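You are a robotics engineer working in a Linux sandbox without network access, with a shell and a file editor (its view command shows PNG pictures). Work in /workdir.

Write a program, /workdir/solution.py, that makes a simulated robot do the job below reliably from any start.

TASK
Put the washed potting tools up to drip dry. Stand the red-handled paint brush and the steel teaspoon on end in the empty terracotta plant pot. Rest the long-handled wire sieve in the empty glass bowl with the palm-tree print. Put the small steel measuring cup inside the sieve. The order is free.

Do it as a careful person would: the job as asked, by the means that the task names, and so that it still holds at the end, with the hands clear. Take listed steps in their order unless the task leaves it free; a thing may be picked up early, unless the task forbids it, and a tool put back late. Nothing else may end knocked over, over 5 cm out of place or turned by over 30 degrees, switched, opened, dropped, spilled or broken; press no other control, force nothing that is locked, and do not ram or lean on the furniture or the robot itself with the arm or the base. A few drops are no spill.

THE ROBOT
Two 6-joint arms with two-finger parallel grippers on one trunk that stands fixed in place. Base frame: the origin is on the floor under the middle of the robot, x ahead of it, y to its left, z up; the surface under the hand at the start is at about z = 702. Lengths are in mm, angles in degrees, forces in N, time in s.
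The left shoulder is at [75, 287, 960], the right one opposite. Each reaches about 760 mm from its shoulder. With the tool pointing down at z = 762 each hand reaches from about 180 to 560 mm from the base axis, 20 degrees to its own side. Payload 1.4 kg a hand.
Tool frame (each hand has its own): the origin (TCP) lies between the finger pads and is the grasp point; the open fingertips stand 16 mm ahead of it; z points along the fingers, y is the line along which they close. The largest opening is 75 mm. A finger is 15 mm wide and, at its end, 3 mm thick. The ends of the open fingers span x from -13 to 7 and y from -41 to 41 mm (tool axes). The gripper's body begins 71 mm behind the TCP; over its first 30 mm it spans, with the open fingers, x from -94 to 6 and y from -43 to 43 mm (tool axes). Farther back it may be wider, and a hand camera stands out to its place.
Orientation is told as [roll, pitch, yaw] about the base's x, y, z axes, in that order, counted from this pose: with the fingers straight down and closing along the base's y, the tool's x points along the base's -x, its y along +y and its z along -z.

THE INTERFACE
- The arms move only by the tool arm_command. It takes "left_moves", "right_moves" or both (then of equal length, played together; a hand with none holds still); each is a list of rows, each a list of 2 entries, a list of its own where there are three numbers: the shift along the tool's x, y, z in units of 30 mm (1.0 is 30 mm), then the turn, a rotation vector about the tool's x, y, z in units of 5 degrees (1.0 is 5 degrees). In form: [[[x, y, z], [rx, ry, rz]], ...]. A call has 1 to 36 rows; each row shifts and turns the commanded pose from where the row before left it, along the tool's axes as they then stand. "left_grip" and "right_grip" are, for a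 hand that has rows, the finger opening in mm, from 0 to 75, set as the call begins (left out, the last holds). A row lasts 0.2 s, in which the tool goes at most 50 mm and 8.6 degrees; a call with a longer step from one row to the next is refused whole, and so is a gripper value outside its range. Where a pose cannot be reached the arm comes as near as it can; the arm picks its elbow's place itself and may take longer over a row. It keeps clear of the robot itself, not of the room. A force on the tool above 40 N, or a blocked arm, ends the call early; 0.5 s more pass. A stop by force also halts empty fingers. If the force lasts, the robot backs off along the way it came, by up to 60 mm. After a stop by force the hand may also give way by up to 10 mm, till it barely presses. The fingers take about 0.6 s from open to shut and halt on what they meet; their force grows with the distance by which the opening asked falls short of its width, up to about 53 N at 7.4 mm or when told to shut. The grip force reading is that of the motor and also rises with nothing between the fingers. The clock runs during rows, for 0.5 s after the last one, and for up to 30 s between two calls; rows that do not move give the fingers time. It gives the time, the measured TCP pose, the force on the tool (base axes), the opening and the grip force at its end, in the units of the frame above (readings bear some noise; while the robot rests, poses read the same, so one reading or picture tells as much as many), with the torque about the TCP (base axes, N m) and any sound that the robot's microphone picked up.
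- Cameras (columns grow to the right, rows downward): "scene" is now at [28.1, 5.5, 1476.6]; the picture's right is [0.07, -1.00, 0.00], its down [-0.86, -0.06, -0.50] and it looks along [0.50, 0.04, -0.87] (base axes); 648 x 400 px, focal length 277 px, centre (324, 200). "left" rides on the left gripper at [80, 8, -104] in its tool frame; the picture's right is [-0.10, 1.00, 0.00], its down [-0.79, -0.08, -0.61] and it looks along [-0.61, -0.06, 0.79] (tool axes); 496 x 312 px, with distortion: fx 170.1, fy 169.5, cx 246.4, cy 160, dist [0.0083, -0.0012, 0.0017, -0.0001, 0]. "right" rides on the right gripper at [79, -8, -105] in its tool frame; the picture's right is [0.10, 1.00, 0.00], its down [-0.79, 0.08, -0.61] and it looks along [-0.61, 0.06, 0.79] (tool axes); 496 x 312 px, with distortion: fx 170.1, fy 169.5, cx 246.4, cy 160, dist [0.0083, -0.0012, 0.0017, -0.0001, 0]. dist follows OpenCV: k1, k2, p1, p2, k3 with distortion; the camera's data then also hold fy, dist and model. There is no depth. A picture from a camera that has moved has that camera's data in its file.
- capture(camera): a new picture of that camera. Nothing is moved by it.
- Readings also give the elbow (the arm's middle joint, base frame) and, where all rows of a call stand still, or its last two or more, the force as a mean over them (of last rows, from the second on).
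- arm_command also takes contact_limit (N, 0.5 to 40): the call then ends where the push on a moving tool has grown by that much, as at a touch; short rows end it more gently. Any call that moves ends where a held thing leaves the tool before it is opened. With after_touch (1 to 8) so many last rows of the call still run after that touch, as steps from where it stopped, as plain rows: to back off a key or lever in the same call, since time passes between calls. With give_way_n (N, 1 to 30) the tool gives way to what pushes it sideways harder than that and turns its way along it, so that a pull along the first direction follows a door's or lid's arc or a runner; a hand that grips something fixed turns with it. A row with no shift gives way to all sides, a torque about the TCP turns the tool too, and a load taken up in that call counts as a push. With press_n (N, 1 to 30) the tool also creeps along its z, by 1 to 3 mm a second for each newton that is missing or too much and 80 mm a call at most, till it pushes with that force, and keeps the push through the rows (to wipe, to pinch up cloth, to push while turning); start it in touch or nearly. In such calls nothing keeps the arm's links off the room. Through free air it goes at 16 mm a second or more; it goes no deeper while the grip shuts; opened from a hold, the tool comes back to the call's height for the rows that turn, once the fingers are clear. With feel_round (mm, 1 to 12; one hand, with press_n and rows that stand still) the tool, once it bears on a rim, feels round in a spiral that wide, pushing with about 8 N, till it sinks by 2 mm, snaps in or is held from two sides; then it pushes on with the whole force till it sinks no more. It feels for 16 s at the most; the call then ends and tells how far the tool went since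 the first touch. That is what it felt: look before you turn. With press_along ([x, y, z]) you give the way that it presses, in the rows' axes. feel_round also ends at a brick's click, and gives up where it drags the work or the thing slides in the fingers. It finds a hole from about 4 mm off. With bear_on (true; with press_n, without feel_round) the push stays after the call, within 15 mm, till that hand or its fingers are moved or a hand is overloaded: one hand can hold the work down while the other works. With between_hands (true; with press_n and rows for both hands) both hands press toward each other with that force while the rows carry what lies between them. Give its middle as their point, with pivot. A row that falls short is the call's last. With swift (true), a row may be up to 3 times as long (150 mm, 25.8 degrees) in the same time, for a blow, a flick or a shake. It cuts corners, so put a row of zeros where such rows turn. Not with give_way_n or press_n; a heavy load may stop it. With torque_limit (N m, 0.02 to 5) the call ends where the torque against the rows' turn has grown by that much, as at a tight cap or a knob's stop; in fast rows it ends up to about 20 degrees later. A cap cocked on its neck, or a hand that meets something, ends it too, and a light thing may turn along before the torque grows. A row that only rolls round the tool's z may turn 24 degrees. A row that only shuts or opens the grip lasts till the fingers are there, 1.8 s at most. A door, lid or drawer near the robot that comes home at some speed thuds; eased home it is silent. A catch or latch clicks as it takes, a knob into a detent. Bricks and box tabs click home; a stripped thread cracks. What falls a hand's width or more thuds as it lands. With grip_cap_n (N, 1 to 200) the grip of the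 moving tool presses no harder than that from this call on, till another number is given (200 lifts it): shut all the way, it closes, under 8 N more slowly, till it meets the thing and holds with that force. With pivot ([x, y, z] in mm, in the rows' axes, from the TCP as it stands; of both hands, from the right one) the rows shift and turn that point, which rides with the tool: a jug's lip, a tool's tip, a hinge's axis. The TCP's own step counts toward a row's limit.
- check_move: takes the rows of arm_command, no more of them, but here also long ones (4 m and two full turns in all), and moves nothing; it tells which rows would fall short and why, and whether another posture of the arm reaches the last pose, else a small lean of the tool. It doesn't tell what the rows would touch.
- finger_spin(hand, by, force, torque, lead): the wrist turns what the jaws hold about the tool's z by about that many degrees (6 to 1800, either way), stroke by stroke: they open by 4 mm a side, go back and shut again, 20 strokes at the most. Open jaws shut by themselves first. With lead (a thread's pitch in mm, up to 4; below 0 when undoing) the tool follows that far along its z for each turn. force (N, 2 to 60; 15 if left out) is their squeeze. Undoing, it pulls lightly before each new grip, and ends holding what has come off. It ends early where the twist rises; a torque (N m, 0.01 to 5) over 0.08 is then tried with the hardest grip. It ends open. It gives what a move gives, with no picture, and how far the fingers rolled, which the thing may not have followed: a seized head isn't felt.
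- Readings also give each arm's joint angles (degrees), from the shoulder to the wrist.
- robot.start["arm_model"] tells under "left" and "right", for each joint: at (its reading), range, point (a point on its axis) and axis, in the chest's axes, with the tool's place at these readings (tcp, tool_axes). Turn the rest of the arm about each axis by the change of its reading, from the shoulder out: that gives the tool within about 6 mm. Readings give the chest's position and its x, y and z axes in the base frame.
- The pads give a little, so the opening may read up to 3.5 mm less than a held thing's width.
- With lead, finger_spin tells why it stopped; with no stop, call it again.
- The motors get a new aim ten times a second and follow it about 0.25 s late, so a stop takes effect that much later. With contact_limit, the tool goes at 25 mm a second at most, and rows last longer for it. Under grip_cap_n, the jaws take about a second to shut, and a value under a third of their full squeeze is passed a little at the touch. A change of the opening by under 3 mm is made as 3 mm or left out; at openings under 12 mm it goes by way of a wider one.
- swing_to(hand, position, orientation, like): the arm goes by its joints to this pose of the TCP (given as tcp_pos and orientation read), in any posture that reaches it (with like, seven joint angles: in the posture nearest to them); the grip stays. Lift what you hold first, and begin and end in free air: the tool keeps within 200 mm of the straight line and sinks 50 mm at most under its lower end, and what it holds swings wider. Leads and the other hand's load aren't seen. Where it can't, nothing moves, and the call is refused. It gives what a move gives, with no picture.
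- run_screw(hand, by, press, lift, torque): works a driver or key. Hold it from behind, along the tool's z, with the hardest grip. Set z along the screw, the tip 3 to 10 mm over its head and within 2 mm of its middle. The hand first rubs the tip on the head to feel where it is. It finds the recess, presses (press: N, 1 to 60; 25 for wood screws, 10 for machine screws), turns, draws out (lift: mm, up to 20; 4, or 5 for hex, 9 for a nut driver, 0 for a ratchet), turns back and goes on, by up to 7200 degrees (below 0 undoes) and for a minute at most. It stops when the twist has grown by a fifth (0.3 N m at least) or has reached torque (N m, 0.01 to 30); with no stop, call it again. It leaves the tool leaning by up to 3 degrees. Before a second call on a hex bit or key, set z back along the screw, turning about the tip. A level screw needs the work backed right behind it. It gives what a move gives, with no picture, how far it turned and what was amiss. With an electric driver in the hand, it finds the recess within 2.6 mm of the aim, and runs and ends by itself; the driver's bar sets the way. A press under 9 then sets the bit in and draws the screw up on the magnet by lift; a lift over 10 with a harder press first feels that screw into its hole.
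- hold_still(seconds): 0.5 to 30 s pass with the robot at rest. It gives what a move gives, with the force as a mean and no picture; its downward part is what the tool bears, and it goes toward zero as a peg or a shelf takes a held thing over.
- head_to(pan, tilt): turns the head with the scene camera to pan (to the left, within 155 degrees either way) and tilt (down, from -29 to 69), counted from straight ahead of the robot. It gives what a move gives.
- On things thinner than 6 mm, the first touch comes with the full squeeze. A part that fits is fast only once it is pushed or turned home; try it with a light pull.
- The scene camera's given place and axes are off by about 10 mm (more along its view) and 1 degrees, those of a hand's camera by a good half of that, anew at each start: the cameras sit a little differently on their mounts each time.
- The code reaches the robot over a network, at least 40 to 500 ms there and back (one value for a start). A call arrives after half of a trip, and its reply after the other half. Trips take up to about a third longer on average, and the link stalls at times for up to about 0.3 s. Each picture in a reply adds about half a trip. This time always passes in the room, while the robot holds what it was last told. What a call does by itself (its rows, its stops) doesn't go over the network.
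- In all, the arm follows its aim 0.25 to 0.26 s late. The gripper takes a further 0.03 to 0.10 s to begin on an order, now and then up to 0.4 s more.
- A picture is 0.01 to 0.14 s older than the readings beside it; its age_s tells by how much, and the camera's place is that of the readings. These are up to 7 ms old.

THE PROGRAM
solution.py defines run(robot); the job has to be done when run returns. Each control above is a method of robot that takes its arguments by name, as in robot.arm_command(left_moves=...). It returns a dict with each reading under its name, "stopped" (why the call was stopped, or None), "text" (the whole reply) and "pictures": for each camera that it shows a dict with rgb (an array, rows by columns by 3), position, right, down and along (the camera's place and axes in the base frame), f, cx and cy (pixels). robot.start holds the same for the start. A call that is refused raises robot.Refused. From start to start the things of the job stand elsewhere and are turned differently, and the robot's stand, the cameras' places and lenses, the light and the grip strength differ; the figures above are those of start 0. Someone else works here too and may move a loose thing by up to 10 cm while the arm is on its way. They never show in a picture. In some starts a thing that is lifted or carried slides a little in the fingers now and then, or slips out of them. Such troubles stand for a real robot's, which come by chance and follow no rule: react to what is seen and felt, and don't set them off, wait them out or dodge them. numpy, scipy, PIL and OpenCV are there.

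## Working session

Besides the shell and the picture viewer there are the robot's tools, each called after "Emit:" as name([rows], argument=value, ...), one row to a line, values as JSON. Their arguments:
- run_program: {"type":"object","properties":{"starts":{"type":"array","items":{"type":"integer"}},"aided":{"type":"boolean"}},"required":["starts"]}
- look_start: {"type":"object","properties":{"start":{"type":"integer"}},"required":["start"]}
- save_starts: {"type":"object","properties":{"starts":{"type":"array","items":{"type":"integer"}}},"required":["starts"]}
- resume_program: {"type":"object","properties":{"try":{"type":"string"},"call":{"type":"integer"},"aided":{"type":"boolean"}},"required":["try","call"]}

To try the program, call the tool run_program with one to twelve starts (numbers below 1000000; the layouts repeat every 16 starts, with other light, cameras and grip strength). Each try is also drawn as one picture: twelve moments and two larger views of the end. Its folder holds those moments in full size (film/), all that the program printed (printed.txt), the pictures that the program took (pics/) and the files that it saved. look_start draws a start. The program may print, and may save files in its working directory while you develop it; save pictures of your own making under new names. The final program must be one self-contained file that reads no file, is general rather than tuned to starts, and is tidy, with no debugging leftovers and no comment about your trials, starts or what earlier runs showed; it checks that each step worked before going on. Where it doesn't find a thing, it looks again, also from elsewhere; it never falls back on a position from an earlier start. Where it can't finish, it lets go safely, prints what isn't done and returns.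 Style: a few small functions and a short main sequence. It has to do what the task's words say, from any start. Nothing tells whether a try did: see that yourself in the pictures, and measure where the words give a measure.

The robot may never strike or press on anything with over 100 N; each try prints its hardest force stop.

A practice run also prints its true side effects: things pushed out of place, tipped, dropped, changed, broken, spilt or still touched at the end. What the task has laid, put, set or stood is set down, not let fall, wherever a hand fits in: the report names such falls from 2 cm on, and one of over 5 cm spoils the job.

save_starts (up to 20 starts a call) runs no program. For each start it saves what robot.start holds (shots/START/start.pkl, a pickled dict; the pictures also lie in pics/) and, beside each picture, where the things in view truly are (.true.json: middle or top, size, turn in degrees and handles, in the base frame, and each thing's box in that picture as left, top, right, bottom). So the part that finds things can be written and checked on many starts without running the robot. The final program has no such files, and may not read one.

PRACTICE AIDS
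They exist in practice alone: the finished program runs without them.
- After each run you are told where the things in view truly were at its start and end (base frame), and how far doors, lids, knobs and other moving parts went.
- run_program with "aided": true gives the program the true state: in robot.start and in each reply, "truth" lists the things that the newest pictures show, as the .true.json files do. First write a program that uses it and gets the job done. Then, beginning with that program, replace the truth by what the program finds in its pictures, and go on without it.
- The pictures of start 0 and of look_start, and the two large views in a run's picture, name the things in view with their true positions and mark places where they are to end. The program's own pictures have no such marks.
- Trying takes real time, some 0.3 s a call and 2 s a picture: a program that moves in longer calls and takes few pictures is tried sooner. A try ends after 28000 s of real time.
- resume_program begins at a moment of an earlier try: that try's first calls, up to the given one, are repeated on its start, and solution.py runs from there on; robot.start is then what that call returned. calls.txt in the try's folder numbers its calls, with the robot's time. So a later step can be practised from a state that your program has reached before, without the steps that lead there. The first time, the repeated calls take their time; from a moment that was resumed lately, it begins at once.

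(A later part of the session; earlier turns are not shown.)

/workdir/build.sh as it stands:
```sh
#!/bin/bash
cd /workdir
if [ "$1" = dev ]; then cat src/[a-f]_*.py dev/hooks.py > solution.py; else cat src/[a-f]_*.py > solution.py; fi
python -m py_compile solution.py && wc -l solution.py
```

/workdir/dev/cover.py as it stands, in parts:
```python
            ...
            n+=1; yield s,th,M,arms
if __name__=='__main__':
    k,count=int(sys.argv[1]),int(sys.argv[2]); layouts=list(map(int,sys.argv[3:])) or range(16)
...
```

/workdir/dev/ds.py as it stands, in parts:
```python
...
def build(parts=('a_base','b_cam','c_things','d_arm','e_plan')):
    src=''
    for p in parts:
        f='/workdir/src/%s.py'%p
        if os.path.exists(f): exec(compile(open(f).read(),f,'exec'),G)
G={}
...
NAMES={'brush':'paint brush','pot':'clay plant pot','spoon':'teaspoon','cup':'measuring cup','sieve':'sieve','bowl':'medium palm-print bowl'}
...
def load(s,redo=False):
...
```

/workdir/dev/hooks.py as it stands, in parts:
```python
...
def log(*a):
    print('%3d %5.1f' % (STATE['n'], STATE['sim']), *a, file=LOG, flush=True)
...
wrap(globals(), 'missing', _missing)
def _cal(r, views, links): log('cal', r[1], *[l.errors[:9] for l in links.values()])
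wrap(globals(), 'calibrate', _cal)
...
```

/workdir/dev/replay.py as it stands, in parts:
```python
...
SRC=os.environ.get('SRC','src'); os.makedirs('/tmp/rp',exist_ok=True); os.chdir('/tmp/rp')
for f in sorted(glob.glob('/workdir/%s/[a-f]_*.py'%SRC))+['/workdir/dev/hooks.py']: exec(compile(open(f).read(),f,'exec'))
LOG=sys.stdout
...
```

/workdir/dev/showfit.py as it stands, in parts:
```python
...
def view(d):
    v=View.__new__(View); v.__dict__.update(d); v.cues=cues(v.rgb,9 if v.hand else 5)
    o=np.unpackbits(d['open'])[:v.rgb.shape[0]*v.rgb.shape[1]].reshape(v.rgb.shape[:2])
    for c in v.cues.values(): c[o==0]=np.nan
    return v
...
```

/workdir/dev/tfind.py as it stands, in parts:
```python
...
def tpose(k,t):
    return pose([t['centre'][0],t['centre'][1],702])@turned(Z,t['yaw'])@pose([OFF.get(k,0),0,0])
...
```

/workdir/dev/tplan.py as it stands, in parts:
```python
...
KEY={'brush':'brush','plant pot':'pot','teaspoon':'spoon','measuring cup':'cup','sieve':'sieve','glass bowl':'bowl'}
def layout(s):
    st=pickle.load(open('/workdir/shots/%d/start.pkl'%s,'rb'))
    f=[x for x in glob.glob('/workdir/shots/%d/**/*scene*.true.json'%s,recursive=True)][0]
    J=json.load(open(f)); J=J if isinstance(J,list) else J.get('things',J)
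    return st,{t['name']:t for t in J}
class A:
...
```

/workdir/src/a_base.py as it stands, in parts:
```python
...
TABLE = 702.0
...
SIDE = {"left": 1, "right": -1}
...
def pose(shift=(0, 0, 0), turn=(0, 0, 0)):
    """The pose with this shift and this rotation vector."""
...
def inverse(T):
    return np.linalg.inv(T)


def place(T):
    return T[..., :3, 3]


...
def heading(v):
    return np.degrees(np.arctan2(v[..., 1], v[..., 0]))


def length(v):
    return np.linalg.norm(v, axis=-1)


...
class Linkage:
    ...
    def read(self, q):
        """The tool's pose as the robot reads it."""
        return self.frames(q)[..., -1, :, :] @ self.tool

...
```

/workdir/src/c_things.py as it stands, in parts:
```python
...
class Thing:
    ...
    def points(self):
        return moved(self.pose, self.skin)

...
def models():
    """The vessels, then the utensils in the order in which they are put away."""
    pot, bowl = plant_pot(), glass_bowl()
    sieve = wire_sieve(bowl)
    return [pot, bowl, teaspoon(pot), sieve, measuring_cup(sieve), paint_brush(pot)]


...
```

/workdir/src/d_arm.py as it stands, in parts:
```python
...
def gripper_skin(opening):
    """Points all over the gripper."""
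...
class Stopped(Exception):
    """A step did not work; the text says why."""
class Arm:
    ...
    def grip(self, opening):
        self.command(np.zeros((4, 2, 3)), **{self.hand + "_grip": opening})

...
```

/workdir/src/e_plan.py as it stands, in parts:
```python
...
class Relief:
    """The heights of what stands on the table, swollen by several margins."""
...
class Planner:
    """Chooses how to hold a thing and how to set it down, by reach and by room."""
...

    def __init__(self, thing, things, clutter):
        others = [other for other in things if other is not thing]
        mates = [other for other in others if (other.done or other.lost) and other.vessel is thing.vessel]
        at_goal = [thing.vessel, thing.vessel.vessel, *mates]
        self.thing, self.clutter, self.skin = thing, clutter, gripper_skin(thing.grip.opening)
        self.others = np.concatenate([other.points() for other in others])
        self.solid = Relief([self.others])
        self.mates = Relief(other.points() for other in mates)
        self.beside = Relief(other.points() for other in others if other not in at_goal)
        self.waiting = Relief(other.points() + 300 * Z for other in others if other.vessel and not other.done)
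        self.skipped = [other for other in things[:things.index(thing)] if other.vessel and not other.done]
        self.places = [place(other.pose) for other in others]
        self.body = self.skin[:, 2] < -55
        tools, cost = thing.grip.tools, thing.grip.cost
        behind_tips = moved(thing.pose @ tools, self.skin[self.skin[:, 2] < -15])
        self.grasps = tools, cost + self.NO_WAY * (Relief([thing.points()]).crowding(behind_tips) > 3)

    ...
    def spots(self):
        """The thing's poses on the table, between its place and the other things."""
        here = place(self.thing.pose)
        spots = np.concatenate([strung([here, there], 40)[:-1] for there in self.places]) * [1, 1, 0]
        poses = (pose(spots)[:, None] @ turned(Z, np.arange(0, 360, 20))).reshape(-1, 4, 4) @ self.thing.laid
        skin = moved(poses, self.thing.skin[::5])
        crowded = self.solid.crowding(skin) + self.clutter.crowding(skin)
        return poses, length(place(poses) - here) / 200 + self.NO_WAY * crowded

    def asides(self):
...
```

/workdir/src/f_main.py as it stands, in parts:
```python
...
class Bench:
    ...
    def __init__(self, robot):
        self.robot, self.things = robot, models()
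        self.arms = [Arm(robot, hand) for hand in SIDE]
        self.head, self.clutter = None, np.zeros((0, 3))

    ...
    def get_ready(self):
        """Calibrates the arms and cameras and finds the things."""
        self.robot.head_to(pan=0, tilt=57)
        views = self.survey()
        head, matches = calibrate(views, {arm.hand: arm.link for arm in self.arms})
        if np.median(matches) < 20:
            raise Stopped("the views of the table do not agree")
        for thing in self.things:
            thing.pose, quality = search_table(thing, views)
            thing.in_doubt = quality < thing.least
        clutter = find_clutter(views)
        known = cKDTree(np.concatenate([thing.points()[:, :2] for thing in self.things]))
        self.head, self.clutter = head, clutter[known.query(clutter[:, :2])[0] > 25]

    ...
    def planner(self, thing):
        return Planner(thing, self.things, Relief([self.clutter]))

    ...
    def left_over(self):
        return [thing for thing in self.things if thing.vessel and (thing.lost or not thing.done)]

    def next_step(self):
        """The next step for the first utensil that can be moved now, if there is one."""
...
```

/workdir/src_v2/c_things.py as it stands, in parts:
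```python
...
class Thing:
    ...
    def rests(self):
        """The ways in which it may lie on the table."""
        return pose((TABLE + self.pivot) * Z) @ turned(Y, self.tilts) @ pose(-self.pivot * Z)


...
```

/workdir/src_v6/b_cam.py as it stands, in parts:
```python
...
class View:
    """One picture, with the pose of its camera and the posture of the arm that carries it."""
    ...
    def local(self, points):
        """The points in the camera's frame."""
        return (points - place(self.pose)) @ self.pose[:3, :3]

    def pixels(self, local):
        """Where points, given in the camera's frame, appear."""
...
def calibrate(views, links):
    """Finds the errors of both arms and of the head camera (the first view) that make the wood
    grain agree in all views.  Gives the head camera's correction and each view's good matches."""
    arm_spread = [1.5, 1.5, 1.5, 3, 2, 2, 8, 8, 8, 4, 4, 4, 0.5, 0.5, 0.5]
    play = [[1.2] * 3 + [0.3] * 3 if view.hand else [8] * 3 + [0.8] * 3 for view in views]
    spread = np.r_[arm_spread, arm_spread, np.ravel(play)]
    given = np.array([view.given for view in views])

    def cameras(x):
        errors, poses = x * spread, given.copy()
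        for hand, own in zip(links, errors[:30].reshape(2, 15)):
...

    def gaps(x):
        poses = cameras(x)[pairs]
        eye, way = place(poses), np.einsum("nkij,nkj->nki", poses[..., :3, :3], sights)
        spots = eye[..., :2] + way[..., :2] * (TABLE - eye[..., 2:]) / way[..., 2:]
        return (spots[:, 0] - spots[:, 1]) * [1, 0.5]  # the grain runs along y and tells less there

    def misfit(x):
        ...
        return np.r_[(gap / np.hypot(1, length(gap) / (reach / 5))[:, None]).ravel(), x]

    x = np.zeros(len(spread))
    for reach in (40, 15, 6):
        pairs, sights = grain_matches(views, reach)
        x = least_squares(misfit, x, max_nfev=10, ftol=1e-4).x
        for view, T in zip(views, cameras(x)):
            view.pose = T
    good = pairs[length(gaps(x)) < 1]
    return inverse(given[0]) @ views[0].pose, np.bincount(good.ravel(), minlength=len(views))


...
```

View /workdir/dev/hull.png

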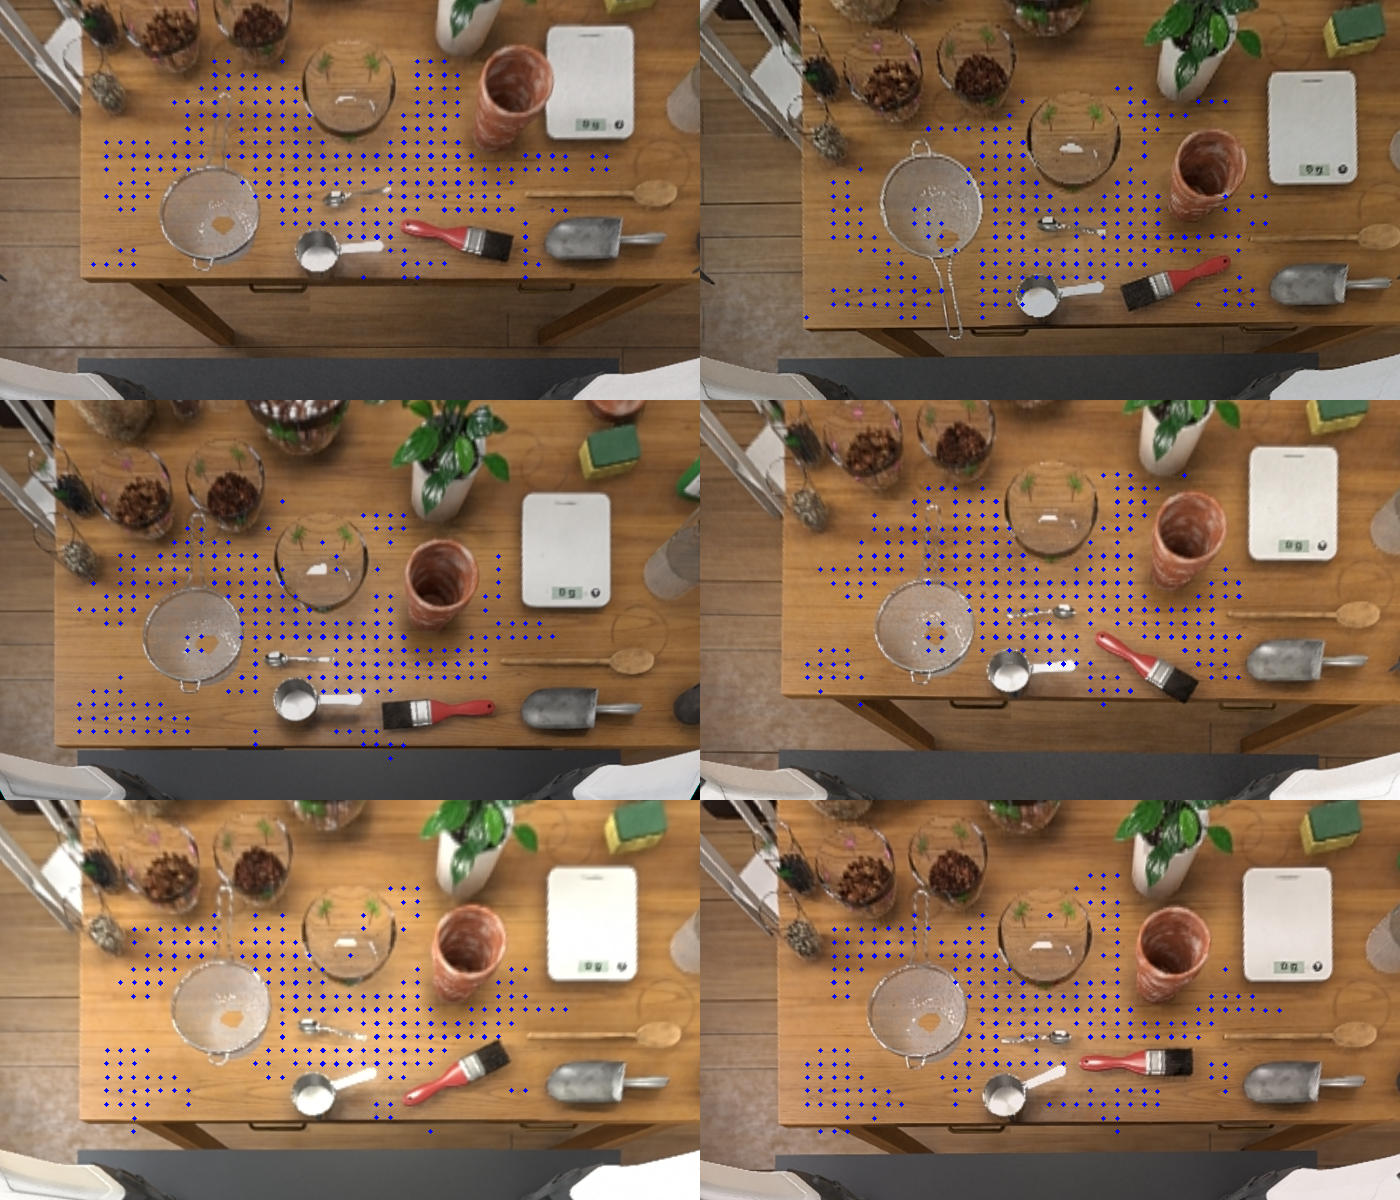

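```bash
cd /workdir && python - <<'E'
import glob,re,numpy as np
tot=[]
for f in sorted(glob.glob('runs/0*/log.txt')):
    L=open(f).read().split('\n'); last=None
    for i,l in enumerate(L):
        m=re.search(r' cal \[(.*?)\]',l)
        if m:
            try: v=np.array(m[1].split(),int); tot.append((v.sum()//2,int(np.median(v))))
            except: pass
        m=re.search(r' plan (\w+)',l)
        if m: last=m[1]
        if 'left the tool' in l: print(f[5:-8],last,end=' | ')
print(); print(sorted(tot)[:8],len(tot))
E
grep -h "left the tool" runs/02[37]*/printed.txt | sort | uniq -c
```

```text
005_start3 teaspoon | 007_start8 sieve | 007_start8 brush | 012_start30 brush | 012_start36 measuring | 013_start48 teaspoon | 014_start32 teaspoon | 014_start32 measuring | 014_start42 teaspoon | 014_start46 measuring | 014_start47 teaspoon | 019_start53 teaspoon | 019_start53 measuring | 019_start53 measuring | 019_start53 measuring | 019_start54 teaspoon | 019_start54 measuring | 019_start54 measuring | 020_start53 brush | 020_start53 brush | 020_start53 brush | 021_start61 measuring | 022_start71 measuring | 024_start77 brush | 024_start77 brush | 028_start115 sieve | 028_start115 sieve | 028_start115 sieve | 028_start115 brush | 031_start8 teaspoon | 
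[(np.int64(605), 87), (np.int64(655), 88), (np.int64(663), 91), (np.int64(670), 95), (np.int64(673), 90), (np.int64(676), 85), (np.int64(677), 79), (np.int64(687), 105)] 94
      1 A step failed: stopped in row 1 (left hand): the held thing left the tool; the commanded pose is now the measured one
      5 A step failed: stopped in row 5 (right hand): the held thing left the tool; the commanded pose is now the measured one
      1 A step failed: stopped in row 6 (left hand): the held thing left the tool; the commanded pose is now the measured one
      3 A step failed: stopped in row 6 (right hand): the held thing left the tool; the commanded pose is now the measured one
```

```bash
cd /workdir && python - <<'E'
p='src/b_cam.py'; s=open(p).read()
s=s.replace('''grain agree in all views.  Gives the head camera's correction and each view's good matches."""''','''grain agree in all views.  Gives the head camera's correction and the spots where it agrees."""''')
s=s.replace('''    def gaps(x):
        poses = cameras(x)[pairs]
        eye, way = place(poses), np.einsum("nkij,nkj->nki", poses[..., :3, :3], sights)
        spots = eye[..., :2] + way[..., :2] * (TABLE - eye[..., 2:]) / way[..., 2:]
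        return (spots[:, 0] - spots[:, 1]) * [1, 0.5]  # the grain runs along y and tells less there
''','''    def spots(x):
        poses = cameras(x)[pairs]
        eye, way = place(poses), np.einsum("nkij,nkj->nki", poses[..., :3, :3], sights)
        return eye[..., :2] + way[..., :2] * (TABLE - eye[..., 2:]) / way[..., 2:]

    def gaps(x):
        return np.diff(spots(x), axis=1)[:, 0] * [1, 0.5]  # the grain runs along y and tells less there
''')
s=s.replace('''    good = pairs[length(gaps(x)) < 1]
    return inverse(given[0]) @ views[0].pose, np.bincount(good.ravel(), minlength=len(views))
''','''    return inverse(given[0]) @ views[0].pose, spots(x)[length(gaps(x)) < 1, 0]
''')
open(p,'w').write(s)
p='src/f_main.py'; s=open(p).read()
s=s.replace("self.head, self.clutter = None, np.zeros((0, 3))","self.head, self.extent, self.clutter = None, None, np.zeros((0, 3))")
s=s.replace('''        if np.median(matches) < 20:
            raise Stopped("the views of the table do not agree")
''','''        if len(matches) < 150:
            raise Stopped("the views of the table do not agree")
        self.extent = np.percentile(matches, (0.7, 99.3), axis=0)
''')
s=s.replace("return Planner(thing, self.things, Relief([self.clutter]))","return Planner(thing, self.things, Relief([self.clutter]), self.extent)")
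open(p,'w').write(s)
p='src/e_plan.py'; s=open(p).read()
s=s.replace('''    def __init__(self, thing, things, clutter):
''','''    def __init__(self, thing, things, clutter, extent):
        """The extent gives two opposite corners of what is known to be table top."""
''')
s=s.replace("self.thing, self.clutter, self.skin = thing, clutter, gripper_skin(thing.grip.opening)","self.thing, self.clutter, self.extent, self.skin = thing, clutter, extent, gripper_skin(thing.grip.opening)")
s=s.replace('''        """The thing's poses on the table, between its place and the other things."""''','''        """The thing's poses on the table, between its place and the other things.  They are dearer
        where a handle stands out over the table's edge, since it could tip down there."""''')
s=s.replace('''        return poses, length(place(poses) - here) / 200 + self.NO_WAY * crowded
''','''        overhang = length(skin[..., :2] - skin[..., :2].clip(*self.extent)).max(1)
        return poses, length(place(poses) - here) / 200 + np.minimum(overhang / 8, 8) + self.NO_WAY * crowded
''')
open(p,'w').write(s)
p='dev/hooks.py'; s=open(p).read()
s=s.replace("log('cal', r[1], *","log('cal', len(r[1]), np.percentile(r[1], (0.7, 99.3), axis=0).ravel(), *")
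open(p,'w').write(s)
E
cat > dev/layov.py <<'E'
"""The sieve's plan in each layout, with the overhang of its layover."""
import ds
ds.build(('f_main',)); 
from cover import *
Bench=ds.G['Bench']
def one(s):
    st,T=layout(s); arms=[A(st,h) for h in SIDE]; M=models()
    for th in M: th.pose=tpose(KEY[th.name],T[NAMES[KEY[th.name]]])@pose((0,0,-702))@th.rests[0]
    b=Bench.__new__(Bench); b.things,b.arms,b.clutter=M,arms,np.zeros((0,3)); o=place(M[1].pose)[:2]
    b.extent=o+np.array([[-290,-450],[100,float(os.environ.get('L',470))]]); line='%2d'%s
    for _ in range(12):
        step=b.next_step()
        if not step: break
        t=step.args[0]; t.tries+=1; t.pose,t.done=step.args[1],step.args[-1]; line+=' %s%s%s'%(KEY[t.name][:2],'' if t.done else '>','*'*t.grips.index(t.grip))
        if not t.done:
            P=t.points()[:,:2]-o; line+='(%s yaw %.0f; front %.0f left %.0f)'%(place(t.pose)[:2].round(),heading(t.pose[:3,0]),P[:,0].min()+320,535-P[:,1].max())
    return line+(' LEFT' if b.left_over() else '')
if __name__=='__main__':
    from multiprocessing import Pool
    for l in Pool(os.cpu_count()).imap(one,range(16)): print(l,flush=True)
E
cd dev; nproc; time OMP_NUM_THREADS=1 python layov.py; L=430 OMP_NUM_THREADS=1 python layov.py | grep '>'
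```

```text
2
 0 sp si cu br
 1 sp si cu br
 2 sp si cu br
 3 sp>([453. -15.] yaw 120; front 113 left 487) sp si cu br
 4 sp si cu br
 5 sp si>([487. 188.] yaw 100; front 50 left 108) si cu br
 6 sp>([412. -13.] yaw 120; front 122 left 486) sp si cu br
 7 sp si cu br
 8 sp>([562. -94.] yaw -40; front 159 left 584) sp si>([484. 213.] yaw 100; front 47 left 83) si cu br
 9 sp si cu br
10 sp>([466. -32.] yaw 100; front 143 left 496) sp si>([480. 223.] yaw 100; front 93 left 73) si cu br
11 sp si cu br
12 sp si cu br
13 sp>([469.   1.] yaw 100; front 147 left 463) sp si>([480. 223.] yaw 100; front 93 left 73) si cu br
14 sp>([410.  37.] yaw -100; front 138 left 481) sp si cu br
15 sp si cu br
 3 sp>([453. -15.] yaw 120; front 113 left 487) sp si cu br
 5 sp si>([487. 188.] yaw 100; front 50 left 108) si cu br
 6 sp>([412. -13.] yaw 120; front 122 left 486) sp si cu br
 8 sp>([562. -94.] yaw -40; front 159 left 584) sp si>([507. 186.] yaw 100; front 70 left 110) si cu br
10 sp>([466. -32.] yaw 100; front 143 left 496) sp si>([500. 190.] yaw 100; front 113 left 106) si cu br
13 sp>([469.   1.] yaw 100; front 147 left 463) sp si>([500. 190.] yaw 100; front 113 left 106) si cu br
14 sp>([410.  37.] yaw -100; front 138 left 481) sp si cu br
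real	1m13.073s
user	2m12.688s
sys	0m8.878s
```

```bash
cd /workdir && ./build.sh && awk 'length>120{print FNR": "length}' solution.py; python -m pyflakes solution.py 2>/dev/null; rm -rf src_v7; cp -r src src_v7; cp solution.py dev/final_v3.py; cd dev && (timeout 250 python replay.py 027_start111 2>&1 | cut -c1-150 | head -14)
```

```text
1254 solution.py
 43   0.0 cal 969 [ 237.7 -353.9  705.4  460.4] [ 0.2  0.3 -0.2 -1.6  0.8 -1.5 -1.5 -1.6  3.1] [-0.9  0.3 -0.2 -1.5 -1.   1.5 -4.3 -3.8  3.7]
 43   0.0 table plant pot q0.24 (0.22/1.00 0.28/0.27 0.00/0.00 0.00/0.00) mid [ 421.3 -247.4  763.9] yaw 2 tilt 0
 43   0.0 table glass bowl q0.34 (0.35/1.00 0.33/0.61 0.21/0.86 0.00/0.00) mid [525.1  -3.  746.5] yaw -4 tilt 0
 43   0.0 table teaspoon q0.46 (0.38/1.00 0.18/1.00 0.00/0.00 0.00/0.00) mid [373.9  17.4 709. ] yaw -90 tilt 0
 43   0.0 table sieve q0.27 (0.23/1.00 0.20/0.46 0.21/0.20 0.50/0.82) mid [349.3 299.7 738.5] yaw 123 tilt 8
 43   0.0 table measuring cup q0.52 (0.24/1.00 0.32/0.16 0.00/0.00 0.00/0.00) mid [282.9   6.  728. ] yaw -90 tilt 0
 43   0.0 table brush q0.40 (0.38/1.00 0.00/0.00 0.00/0.00 0.00/0.00) mid [ 259.3 -260.1  710.5] yaw 105 tilt 0
 44   0.0 plan teaspoon right cost 6.9 grasp x-24 tilt 10 cant 8 cam +1 q [ 56.  76.  46.  64. 103. -37.] -> [ 26.  31. 125.   3. 151.  59.] [ 445.1 -
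 44   0.0 grip 29 -> 29 0 F [0 0 0] 
diverged at ['/workdir/runs/027_start111/pics/050_left'] right
```

Emit:
run_program(starts=[120,121,122,123,124,125,126,127,128,129,130,131])

```text
start 120: the program ran to its end; ended at 950 s after 396 calls; force stops 0; side effects: none; picture: runs/033_start120/film.png
truly, at the start (base frame, mm): paint brush middle [457.0, -206.0, 710.0], turned 79.0 degrees; clay plant pot middle [603.0, -231.0, 759.0], turned -129.0 degrees; teaspoon middle [520.0, 43.0, 709.0], turned 81.0 degrees; sieve middle [505.0, 259.0, 748.0], turned -13.0 degrees; medium palm-print bowl middle [670.0, 0.0, 742.0], turned -90.0 degrees; measuring cup middle [430.0, 8.0, 728.0], turned -90.0 degrees; flour scoop middle [420.0, -500.0, 723.0], turned -90.0 degrees; wooden spoon middle [520.0, -500.0, 710.0], turned -90.0 degrees; small nursery pot middle [430.0, -730.0, 744.0], turned -90.0 degrees
truly, at the end (base frame, mm): paint brush middle [642.0, -235.0, 811.0], turned 178.0 degrees; clay plant pot middle [603.0, -231.0, 759.0], turned -129.0 degrees; teaspoon middle [640.0, -235.0, 775.0], turned 177.0 degrees; sieve middle [652.0, 60.0, 776.0], turned 107.0 degrees; medium palm-print bowl middle [670.0, 0.0, 742.0], turned -90.0 degrees; measuring cup middle [615.0, -19.0, 777.0], turned -158.0 degrees; flour scoop middle [420.0, -500.0, 723.0], turned -90.0 degrees; small nursery pot middle [430.0, -730.0, 744.0], turned -90.0 degrees; wooden spoon middle [520.0, -500.0, 710.0], turned -90.0 degrees
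truly, parts that move: left table drawer slides from 0 (shut) to 300 (open) mm: 0 at the start, 0 to 0 on the way, 0 at the end; right table drawer slides from 0 (shut) to 300 (open) mm: 0 at the start, 0 to 0 on the way, 0 at the end; kitchen scale tare button slides from 0 (shut) to 2 (open) mm: -0 at the start, -0 to -0 on the way, -0 at the end
A step failed: stopped in row 10 (right hand): the held thing left the tool; the commanded pose is now the measured one
A step failed: stopped in row 12 (left hand): the held thing left the tool; the commanded pose is now the measured one
A step failed: the fingers did not take the sieve properly
A step failed: stopped in row 5 (right hand): the held thing left the tool; the commanded pose is now the measured one

start 121: the program ran to its end; ended at 637 s after 225 calls; force stops 0; side effects: none; picture: runs/033_start121/film.png
truly, at the start (base frame, mm): paint brush middle [369.0, -221.0, 710.0], turned -101.0 degrees; clay plant pot middle [526.0, -188.0, 759.0], turned -20.0 degrees; teaspoon middle [409.0, 19.0, 709.0], turned 82.0 degrees; sieve middle [500.0, 230.0, 748.0], turned 0.0 degrees; medium palm-print bowl middle [570.0, 0.0, 742.0], turned -90.0 degrees; measuring cup middle [330.0, 8.0, 728.0], turned -90.0 degrees
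truly, at the end (base frame, mm): paint brush middle [554.0, -202.0, 809.0], turned 153.0 degrees; clay plant pot middle [526.0, -188.0, 759.0], turned -19.0 degrees; teaspoon middle [553.0, -205.0, 775.0], turned 123.0 degrees; sieve middle [569.0, 62.0, 775.0], turned 90.0 degrees; medium palm-print bowl middle [570.0, 0.0, 742.0], turned -90.0 degrees; measuring cup middle [534.0, -29.0, 778.0], turned -150.0 degrees; flour scoop middle [320.0, -500.0, 723.0], turned -90.0 degrees; wooden spoon middle [420.0, -500.0, 710.0], turned -90.0 degrees; small nursery pot middle [330.0, -730.0, 744.0], turned -90.0 degrees; kitchen scale tare button middle [549.0, -530.0, 721.0], slid to -0.0 (shut 0.0, open 2.0)
truly, parts that move: kitchen scale tare button slides from 0 (shut) to 2 (open) mm: -0 at the start, -0 to -0 on the way, -0 at the end; left table drawer slides from 0 (shut) to 300 (open) mm: 0 at the start, 0 to 0 on the way, 0 at the end; right table drawer slides from 0 (shut) to 300 (open) mm: 0 at the start, 0 to 0 on the way, 0 at the end
A step failed: stopped in row 6 (left hand): the held thing left the tool; the commanded pose is now the measured one

start 122: the program ran to its end; ended at 603 s after 274 calls; force stops 0; side effects: none; picture: runs/033_start122/film.png
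truly, at the start (base frame, mm): paint brush middle [343.0, -230.0, 710.0], turned -93.0 degrees; clay plant pot middle [548.0, -229.0, 759.0], turned 123.0 degrees; teaspoon middle [486.0, 1.0, 709.0], turned -82.0 degrees; sieve middle [550.0, 230.0, 748.0], turned 0.0 degrees; medium palm-print bowl middle [620.0, 0.0, 742.0], turned -90.0 degrees; measuring cup middle [380.0, 8.0, 728.0], turned -90.0 degrees
truly, at the end (base frame, mm): paint brush middle [575.0, -208.0, 808.0], turned -143.0 degrees; clay plant pot middle [548.0, -229.0, 759.0], turned 123.0 degrees; teaspoon middle [572.0, -210.0, 774.0], turned -149.0 degrees; sieve middle [566.0, 33.0, 776.0], turned 148.0 degrees; medium palm-print bowl middle [620.0, 0.0, 742.0], turned -90.0 degrees; measuring cup middle [572.0, -17.0, 774.0], turned -150.0 degrees; flour scoop middle [370.0, -500.0, 723.0], turned -90.0 degrees; wooden spoon middle [470.0, -500.0, 710.0], turned -90.0 degrees; small nursery pot middle [380.0, -730.0, 744.0], turned -90.0 degrees
truly, parts that move: left table drawer slides from 0 (shut) to 300 (open) mm: 0 at the start, 0 to 0 on the way, 0 at the end; right table drawer slides from 0 (shut) to 300 (open) mm: 0 at the start, 0 to 0 on the way, 0 at the end; kitchen scale tare button slides from 0 (shut) to 2 (open) mm: -0 at the start, -0 to -0 on the way, -0 at the end
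A step failed: stopped in row 7 (right hand): the held thing left the tool; the commanded pose is now the measured one

start 123: the program ran to its end; ended at 413 s after 179 calls; force stops 0; side effects: none; picture: runs/033_start123/film.png
truly, at the start (base frame, mm): paint brush middle [333.0, -210.0, 710.0], turned 99.0 degrees; clay plant pot middle [484.0, -273.0, 759.0], turned 5.0 degrees; teaspoon middle [371.0, 65.0, 709.0], turned 78.0 degrees; sieve middle [367.0, 334.0, 748.0], turned -91.0 degrees; medium palm-print bowl middle [520.0, 0.0, 742.0], turned -90.0 degrees; measuring cup middle [280.0, 8.0, 728.0], turned -90.0 degrees; left table drawer middle [405.0, 157.0, 597.0], slid to 0.0 (shut 0.0, open 300.0); plain glass tumbler middle [565.0, 475.0, 745.0], turned -20.0 degrees
truly, at the end (base frame, mm): paint brush middle [509.0, -296.0, 808.0], turned 137.0 degrees; clay plant pot middle [484.0, -273.0, 759.0], turned 5.0 degrees; teaspoon middle [502.0, -297.0, 774.0], turned 116.0 degrees; sieve middle [465.0, 32.0, 776.0], turned 150.0 degrees; medium palm-print bowl middle [520.0, 0.0, 742.0], turned -90.0 degrees; measuring cup middle [533.0, 47.0, 776.0], turned 84.0 degrees; flour scoop middle [270.0, -500.0, 723.0], turned -90.0 degrees; wooden spoon middle [370.0, -500.0, 710.0], turned -90.0 degrees; small nursery pot middle [280.0, -730.0, 744.0], turned -90.0 degrees; kitchen scale tare button middle [499.0, -530.0, 721.0], slid to -0.0 (shut 0.0, open 2.0); plain glass tumbler middle [565.0, 475.0, 745.0], turned -20.0 degrees
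truly, parts that move: left table drawer slides from 0 (shut) to 300 (open) mm: 0 at the start, 0 to 0 on the way, 0 at the end; kitchen scale tare button slides from 0 (shut) to 2 (open) mm: -0 at the start, -0 to -0 on the way, -0 at the end; right table drawer slides from 0 (shut) to 300 (open) mm: 0 at the start, 0 to 0 on the way, 0 at the end

start 124: the program ran to its end; ended at 429 s after 178 calls; force stops 0; side effects: none; picture: runs/033_start124/film.png
truly, at the start (base frame, mm): paint brush middle [302.0, -203.0, 710.0], turned -118.0 degrees; clay plant pot middle [498.0, -198.0, 759.0], turned 92.0 degrees; teaspoon middle [376.0, -6.0, 709.0], turned 67.0 degrees; sieve middle [450.0, 230.0, 748.0], turned 0.0 degrees; medium palm-print bowl middle [520.0, 0.0, 742.0], turned -90.0 degrees; measuring cup middle [265.0, 20.0, 728.0], turned 101.0 degrees
truly, at the end (base frame, mm): paint brush middle [530.0, -219.0, 807.0], turned 144.0 degrees; clay plant pot middle [498.0, -198.0, 759.0], turned 92.0 degrees; teaspoon middle [522.0, -221.0, 776.0], turned 127.0 degrees; sieve middle [520.0, 62.0, 774.0], turned 90.0 degrees; medium palm-print bowl middle [520.0, 0.0, 742.0], turned -90.0 degrees; measuring cup middle [474.0, 25.0, 775.0], turned 150.0 degrees; flour scoop middle [270.0, -500.0, 723.0], turned -90.0 degrees; wooden spoon middle [370.0, -500.0, 710.0], turned -90.0 degrees; small nursery pot middle [280.0, -730.0, 744.0], turned -90.0 degrees; kitchen scale tare button middle [499.0, -530.0, 721.0], slid to -0.0 (shut 0.0, open 2.0); plain glass tumbler middle [565.0, 475.0, 745.0], turned -20.0 degrees
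truly, parts that move: kitchen scale tare button slides from 0 (shut) to 2 (open) mm: -0 at the start, -0 to -0 on the way, -0 at the end; left table drawer slides from 0 (shut) to 300 (open) mm: 0 at the start, 0 to 0 on the way, 0 at the end; right table drawer slides from 0 (shut) to 300 (open) mm: 0 at the start, 0 to 0 on the way, 0 at the end

start 125: the program ran to its end; ended at 592 s after 256 calls; force stops 0; side effects: none; picture: runs/033_start125/film.png
truly, at the start (base frame, mm): paint brush middle [406.0, -220.0, 710.0], turned 65.0 degrees; clay plant pot middle [582.0, -267.0, 759.0], turned 10.0 degrees; teaspoon middle [480.0, 38.0, 709.0], turned -102.0 degrees; sieve middle [550.0, 230.0, 748.0], turned 0.0 degrees; medium palm-print bowl middle [620.0, 0.0, 742.0], turned -90.0 degrees; measuring cup middle [380.0, 8.0, 728.0], turned -90.0 degrees
truly, at the end (base frame, mm): paint brush middle [616.0, -272.0, 808.0], turned 171.0 degrees; clay plant pot middle [582.0, -267.0, 759.0], turned 10.0 degrees; sieve middle [568.0, 35.0, 776.0], turned 144.0 degrees; medium palm-print bowl middle [620.0, 0.0, 742.0], turned -90.0 degrees; measuring cup middle [578.0, -22.0, 777.0], turned -147.0 degrees; flour scoop middle [370.0, -500.0, 723.0], turned -90.0 degrees; wooden spoon middle [470.0, -500.0, 710.0], turned -90.0 degrees; small nursery pot middle [380.0, -730.0, 744.0], turned -90.0 degrees
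truly, parts that move: left table drawer slides from 0 (shut) to 300 (open) mm: 0 at the start, 0 to 0 on the way, 0 at the end; right table drawer slides from 0 (shut) to 300 (open) mm: 0 at the start, 0 to 0 on the way, 0 at the end; kitchen scale tare button slides from 0 (shut) to 2 (open) mm: -0 at the start, -0 to -0 on the way, -0 at the end

start 126: the program ran to its end; ended at 467 s after 214 calls; force stops 0; side effects: none; picture: runs/033_start126/film.png
truly, at the start (base frame, mm): paint brush middle [351.0, -162.0, 710.0], turned 102.0 degrees; clay plant pot middle [487.0, -125.0, 759.0], turned -91.0 degrees; teaspoon middle [420.0, 70.0, 709.0], turned -90.0 degrees; sieve middle [392.0, 349.0, 748.0], turned 79.0 degrees; medium palm-print bowl middle [570.0, 50.0, 742.0], turned -90.0 degrees; measuring cup middle [323.0, 59.0, 728.0], turned -68.0 degrees; left table drawer middle [455.0, 207.0, 597.0], slid to 0.0 (shut 0.0, open 300.0)
truly, at the end (base frame, mm): paint brush middle [519.0, -145.0, 808.0], turned 152.0 degrees; clay plant pot middle [487.0, -125.0, 759.0], turned -91.0 degrees; teaspoon middle [517.0, -129.0, 774.0], turned -179.0 degrees; sieve middle [557.0, 112.0, 777.0], turned 98.0 degrees; medium palm-print bowl middle [570.0, 50.0, 742.0], turned -89.0 degrees; measuring cup middle [621.0, 23.0, 777.0], turned -26.0 degrees; flour scoop middle [320.0, -450.0, 723.0], turned -90.0 degrees; small nursery pot middle [330.0, -680.0, 744.0], turned -90.0 degrees; wooden spoon middle [420.0, -450.0, 710.0], turned -90.0 degrees; kitchen scale tare button middle [549.0, -480.0, 721.0], slid to -0.0 (shut 0.0, open 2.0)
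truly, parts that move: left table drawer slides from 0 (shut) to 300 (open) mm: 0 at the start, 0 to 0 on the way, 0 at the end; kitchen scale tare button slides from 0 (shut) to 2 (open) mm: -0 at the start, -0 to -0 on the way, -0 at the end; right table drawer slides from 0 (shut) to 300 (open) mm: 0 at the start, 0 to 0 on the way, 0 at the end

start 127: the program ran to its end; ended at 464 s after 183 calls; force stops 0; side effects: none; picture: runs/033_start127/film.png
truly, at the start (base frame, mm): paint brush middle [256.0, -255.0, 710.0], turned 106.0 degrees; clay plant pot middle [417.0, -243.0, 759.0], turned 95.0 degrees; teaspoon middle [370.0, 20.0, 709.0], turned -90.0 degrees; sieve middle [339.0, 299.0, 748.0], turned 123.0 degrees; medium palm-print bowl middle [520.0, 0.0, 742.0], turned -90.0 degrees; measuring cup middle [280.0, 8.0, 728.0], turned -90.0 degrees; left table drawer middle [405.0, 157.0, 597.0], slid to 0.0 (shut 0.0, open 300.0)
truly, at the end (base frame, mm): paint brush middle [435.0, -267.0, 811.0], turned 126.0 degrees; clay plant pot middle [417.0, -244.0, 759.0], turned 94.0 degrees; teaspoon middle [430.0, -270.0, 776.0], turned -66.0 degrees; sieve middle [448.0, -14.0, 774.0], turned 135.0 degrees; medium palm-print bowl middle [493.0, -57.0, 742.0], turned -90.0 degrees; measuring cup middle [495.0, -113.0, 781.0], turned -89.0 degrees; flour scoop middle [270.0, -500.0, 723.0], turned -90.0 degrees; wooden spoon middle [370.0, -500.0, 710.0], turned -90.0 degrees; small nursery pot middle [280.0, -730.0, 744.0], turned -90.0 degrees; kitchen scale tare button middle [499.0, -530.0, 721.0], slid to -0.0 (shut 0.0, open 2.0); right table drawer middle [405.0, -438.0, 597.0], slid to 0.0 (shut 0.0, open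 300.0); plain glass tumbler middle [565.0, 475.0, 745.0], turned -20.0 degrees
truly, parts that move: left table drawer slides from 0 (shut) to 300 (open) mm: 0 at the start, 0 to 0 on the way, 0 at the end; kitchen scale tare button slides from 0 (shut) to 2 (open) mm: -0 at the start, -0 to -0 on the way, -0 at the end; right table drawer slides from 0 (shut) to 300 (open) mm: 0 at the start, 0 to 0 on the way, 0 at the end

start 128: the program ran to its end; ended at 444 s after 186 calls; force stops 0; side effects: none; picture: runs/033_start128/film.png
truly, at the start (base frame, mm): paint brush middle [303.0, -252.0, 710.0], turned -88.0 degrees; clay plant pot middle [480.0, -293.0, 759.0], turned -70.0 degrees; teaspoon middle [378.0, -4.0, 709.0], turned 84.0 degrees; sieve middle [388.0, 296.0, 748.0], turned 99.0 degrees; medium palm-print bowl middle [520.0, -50.0, 742.0], turned -90.0 degrees; measuring cup middle [272.0, -10.0, 728.0], turned 68.0 degrees
truly, at the end (base frame, mm): paint brush middle [505.0, -318.0, 808.0], turned 134.0 degrees; clay plant pot middle [480.0, -293.0, 759.0], turned -70.0 degrees; teaspoon middle [499.0, -316.0, 774.0], turned 130.0 degrees; sieve middle [470.0, -12.0, 776.0], turned 140.0 degrees; medium palm-print bowl middle [520.0, -50.0, 742.0], turned -90.0 degrees; measuring cup middle [465.0, -46.0, 776.0], turned 170.0 degrees; flour scoop middle [270.0, -550.0, 723.0], turned -90.0 degrees; wooden spoon middle [370.0, -550.0, 710.0], turned -90.0 degrees; small nursery pot middle [280.0, -780.0, 744.0], turned -90.0 degrees; kitchen scale tare button middle [499.0, -580.0, 721.0], slid to -0.0 (shut 0.0, open 2.0); plain glass tumbler middle [565.0, 425.0, 745.0], turned -20.0 degrees
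truly, parts that move: kitchen scale tare button slides from 0 (shut) to 2 (open) mm: -0 at the start, -0 to -0 on the way, -0 at the end

start 129: the program ran to its end; ended at 435 s after 191 calls; force stops 0; side effects: none; picture: runs/033_start129/film.png
truly, at the start (base frame, mm): paint brush middle [340.0, -254.0, 710.0], turned 110.0 degrees; clay plant pot middle [497.0, -283.0, 759.0], turned 5.0 degrees; teaspoon middle [447.0, -49.0, 709.0], turned 85.0 degrees; sieve middle [389.0, 197.0, 748.0], turned -171.0 degrees; medium palm-print bowl middle [570.0, -50.0, 742.0], turned -90.0 degrees; measuring cup middle [302.0, -24.0, 728.0], turned -83.0 degrees
truly, at the end (base frame, mm): paint brush middle [518.0, -255.0, 808.0], turned -128.0 degrees; clay plant pot middle [497.0, -283.0, 759.0], turned 5.0 degrees; teaspoon middle [516.0, -259.0, 775.0], turned -128.0 degrees; sieve middle [518.0, -15.0, 777.0], turned 144.0 degrees; medium palm-print bowl middle [570.0, -50.0, 742.0], turned -90.0 degrees; measuring cup middle [522.0, -70.0, 776.0], turned -156.0 degrees; flour scoop middle [320.0, -550.0, 723.0], turned -90.0 degrees; wooden spoon middle [420.0, -550.0, 710.0], turned -90.0 degrees; small nursery pot middle [330.0, -780.0, 744.0], turned -90.0 degrees
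truly, parts that move: left table drawer slides from 0 (shut) to 300 (open) mm: 0 at the start, 0 to 0 on the way, 0 at the end; right table drawer slides from 0 (shut) to 300 (open) mm: 0 at the start, 0 to 0 on the way, 0 at the end; kitchen scale tare button slides from 0 (shut) to 2 (open) mm: -0 at the start, -0 to -0 on the way, -0 at the end

start 130: the program ran to its end; ended at 495 s after 186 calls; force stops 0; side effects: none; picture: runs/033_start130/film.png
truly, at the start (base frame, mm): paint brush middle [271.0, -174.0, 710.0], turned 95.0 degrees; clay plant pot middle [470.0, -159.0, 759.0], turned 115.0 degrees; teaspoon middle [375.0, 99.0, 709.0], turned 92.0 degrees; sieve middle [450.0, 280.0, 748.0], turned 0.0 degrees; medium palm-print bowl middle [520.0, 50.0, 742.0], turned -90.0 degrees; measuring cup middle [280.0, 58.0, 728.0], turned -90.0 degrees; left table drawer middle [405.0, 207.0, 597.0], slid to 0.0 (shut 0.0, open 300.0); small palm-print bowl middle [675.0, 225.0, 738.0], turned -70.0 degrees
truly, at the end (base frame, mm): paint brush middle [492.0, -186.0, 808.0], turned 130.0 degrees; clay plant pot middle [470.0, -159.0, 759.0], turned 115.0 degrees; teaspoon middle [488.0, -184.0, 775.0], turned 120.0 degrees; sieve middle [519.0, 112.0, 774.0], turned 90.0 degrees; medium palm-print bowl middle [520.0, 50.0, 742.0], turned -90.0 degrees; measuring cup middle [483.0, 17.0, 779.0], turned -142.0 degrees; flour scoop middle [270.0, -450.0, 723.0], turned -90.0 degrees; wooden spoon middle [370.0, -450.0, 710.0], turned -90.0 degrees; small nursery pot middle [280.0, -680.0, 744.0], turned -90.0 degrees; kitchen scale tare button middle [499.0, -480.0, 721.0], slid to -0.0 (shut 0.0, open 2.0); measuring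 jug middle [550.0, -650.0, 774.0], turned -70.0 degrees; plain glass tumbler middle [565.0, 525.0, 745.0], turned -20.0 degrees
truly, parts that move: left table drawer slides from 0 (shut) to 300 (open) mm: 0 at the start, 0 to 0 on the way, 0 at the end; kitchen scale tare button slides from 0 (shut) to 2 (open) mm: -0 at the start, -0 to -0 on the way, -0 at the end; right table drawer slides from 0 (shut) to 300 (open) mm: 0 at the start, 0 to 0 on the way, 0 at the end

start 131: the program ran to its end; ended at 709 s after 281 calls; force stops 0; side effects: none; picture: runs/033_start131/film.png
truly, at the start (base frame, mm): paint brush middle [368.0, -189.0, 710.0], turned -121.0 degrees; clay plant pot middle [559.0, -240.0, 759.0], turned -162.0 degrees; teaspoon middle [470.0, 20.0, 709.0], turned -90.0 degrees; sieve middle [468.0, 224.0, 748.0], turned -1.0 degrees; medium palm-print bowl middle [620.0, 0.0, 742.0], turned -90.0 degrees; measuring cup middle [341.0, 34.0, 728.0], turned -85.0 degrees
truly, at the end (base frame, mm): paint brush middle [592.0, -230.0, 808.0], turned -163.0 degrees; clay plant pot middle [559.0, -240.0, 759.0], turned -162.0 degrees; sieve middle [573.0, -41.0, 774.0], turned -138.0 degrees; medium palm-print bowl middle [620.0, 0.0, 742.0], turned -90.0 degrees; measuring cup middle [582.0, -14.0, 772.0], turned -163.0 degrees; flour scoop middle [370.0, -500.0, 723.0], turned -90.0 degrees; wooden spoon middle [470.0, -500.0, 710.0], turned -90.0 degrees; small nursery pot middle [380.0, -730.0, 744.0], turned -90.0 degrees
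truly, parts that move: left table drawer slides from 0 (shut) to 300 (open) mm: 0 at the start, 0 to 0 on the way, 0 at the end; right table drawer slides from 0 (shut) to 300 (open) mm: 0 at the start, 0 to 0 on the way, 0 at the end; kitchen scale tare button slides from 0 (shut) to 2 (open) mm: -0 at the start, -0 to -0 on the way, -0 at the end
```

```bash
cd /workdir && cat dev/spoonend.py; for s in 125 131; do ls runs/033_start$s/pics/*.png | tail -8 | xargs -n1 basename | tr '\n' ' '; echo; ls runs/033_start$s/film; done
```

```text
import sys,glob,re
for d in sorted(sum([glob.glob('/workdir/runs/%s*'%a) for a in sys.argv[1:]],[])):
    L=open(d+'/log.txt').read().split('\n')
    iv=[i for i,l in enumerate(L) if ' vessel teaspoon' in l and int(l.split()[0])>40 and 'TRUE' in l and int(re.search(r'tilt (\d+) foot',l)[1])>30]
    if not iv: continue
    i=iv[0]; P=[l for l in L[:i] if ' plan teaspoon' in l][-1]; H=[l for l in L[:i] if ' hand teaspoon' in l][-1]; W=[l for l in L[:i] if ' lowered' in l][-1]
    print(d[14:],re.search(r'(left|right) cost \S+ grasp x\S+ tilt \S+',P)[0],'| held',re.search(r'yaw \S+ tilt \d+ (?=foot)',H)[0],re.search(r'lowered \[.*?\]',W)[0],'| then',re.search(r'yaw \S+ tilt \d+ foot.*',L[i])[0],'| end',[l.split('tilt')[1] for l in L if ' end teaspoon' in l],[l.split('tilt')[1] for l in L if ' end brush' in l])
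261_right.png 263_right.png 265_right.png 267_scene.png 269_right.png 271_right.png 273_right.png 275_scene.png 
00_0s.png
01_73s.png
02_141s.png
03_194s.png
04_249s.png
05_318s.png
06_370s.png
07_434s.png
08_463s.png
09_515s.png
10_541s.png
11_592s.png
290_right.png 292_right.png 294_right.png 296_scene.png 298_right.png 300_right.png 302_right.png 304_scene.png 
00_0s.png
01_63s.png
02_144s.png
03_229s.png
04_292s.png
05_378s.png
06_428s.png
07_478s.png
08_526s.png
09_618s.png
10_655s.png
11_709s.png
```

```bash
cd /workdir && cat > dev/potview.py <<'E'
"""Crops of the pot from a try's last close views.  potview.py RUN x y"""
import sys,glob,json
sys.path.insert(0,'/workdir/dev')
from ds import *
rows=[]
for run,x,y in zip(*[iter(sys.argv[1:])]*3):
    fs=sorted(glob.glob('/workdir/runs/%s/pics/*.png'%run))[-8:]; row=[]
    for f in [f for f in fs if 'scene' not in f][-3:]+fs[-1:]:
        p=json.load(open(f[:-3]+'json')); im=cv2.imread(f); v=View({**p,'rgb':im[...,::-1]}); c=v.local(np.array([[float(x)+10,float(y),810]]))
        u,w=(float(a[0]) for a in v.pixels(c)); k=340/(230*v.focal[0]/c[0,2])
        row.append(cv2.warpAffine(im,np.array([[k,0,170-k*u],[0,k,170-k*w]]),(340,340),flags=cv2.INTER_CUBIC))
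    rows.append(np.hstack(row))
cv2.imwrite('/workdir/dev/potview.png',np.vstack(rows))
E
python dev/potview.py 033_start125 582 -267 033_start131 559 -240
```

```text
(no output)
```

View /workdir/dev/potview.png

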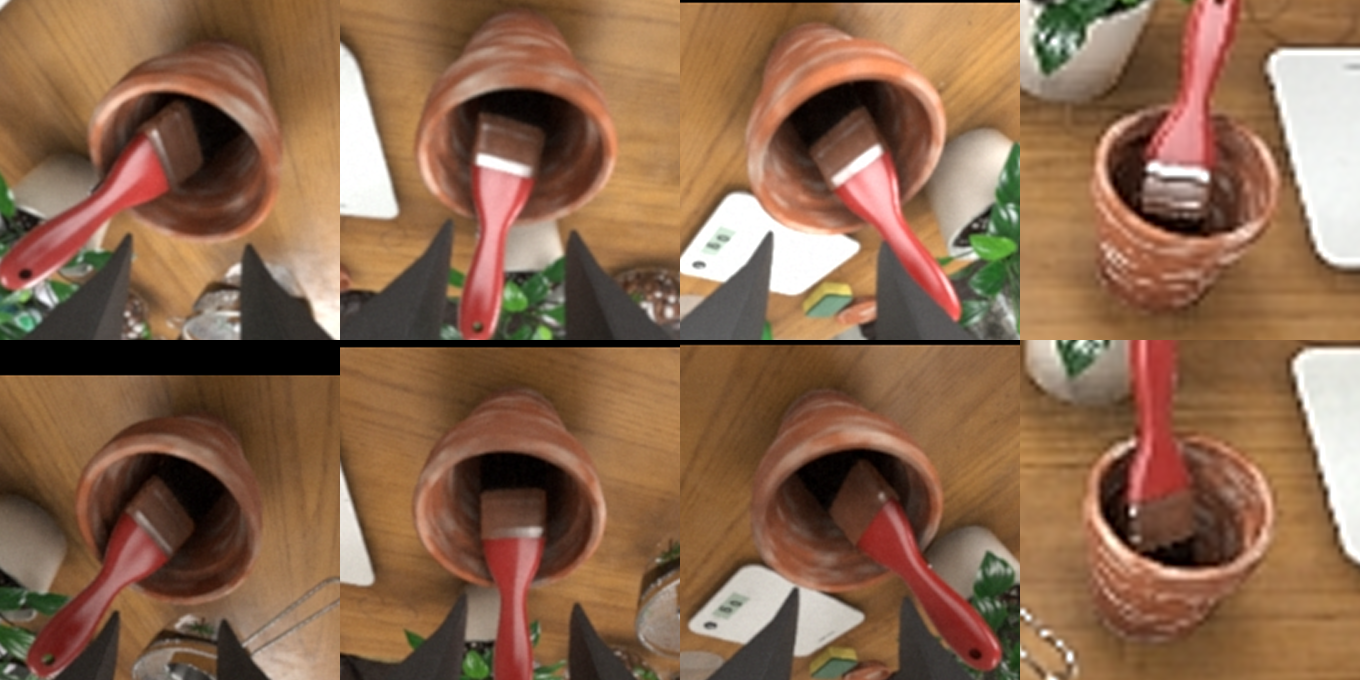

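```bash
cd /workdir && cat > dev/potseq.py <<'E'
"""Crops of the pot from every picture of a try that has it in view.  potseq.py RUN x y from"""
import sys,glob,json,os
sys.path.insert(0,'/workdir/dev')
from ds import *
run,x,y,first=sys.argv[1:5]; ims=[]
for f in sorted(glob.glob('/workdir/runs/%s/pics/*.png'%run)):
    if int(os.path.basename(f)[:3])<int(first): continue
    p=json.load(open(f[:-3]+'json')); im=cv2.imread(f); v=View({**p,'rgb':im[...,::-1]}); c=v.local(np.array([[float(x)+10,float(y),810]]))
    u,w=(float(a[0]) for a in v.pixels(c)); k=170/(190*v.focal[0]/max(c[0,2],1))
    if not(20<u<im.shape[1]-20 and 20<w<im.shape[0]-20) or k>3.2: continue
    o=cv2.warpAffine(im,np.array([[k,0,85-k*u],[0,k,85-k*w]]),(170,170),flags=cv2.INTER_CUBIC); cv2.putText(o,os.path.basename(f)[:5],(2,12),0,.45,(0,255,255),1); ims.append(o)
ims=ims[-32:]; ims+=[ims[0]*0]*(-len(ims)%8)
cv2.imwrite('/workdir/dev/potseq_%s.png'%run[-3:],np.vstack([np.hstack(ims[i:i+8]) for i in range(0,len(ims),8)]))
E
python dev/potseq.py 033_start125 582 -267 60; python dev/potseq.py 033_start131 559 -240 60; python -c "
import cv2,numpy as np
cv2.imwrite('/workdir/dev/potview.png',np.vstack([cv2.imread('/workdir/dev/potseq_%d.png'%s) for s in (125,131)]))"
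```

```text
(no output)
```

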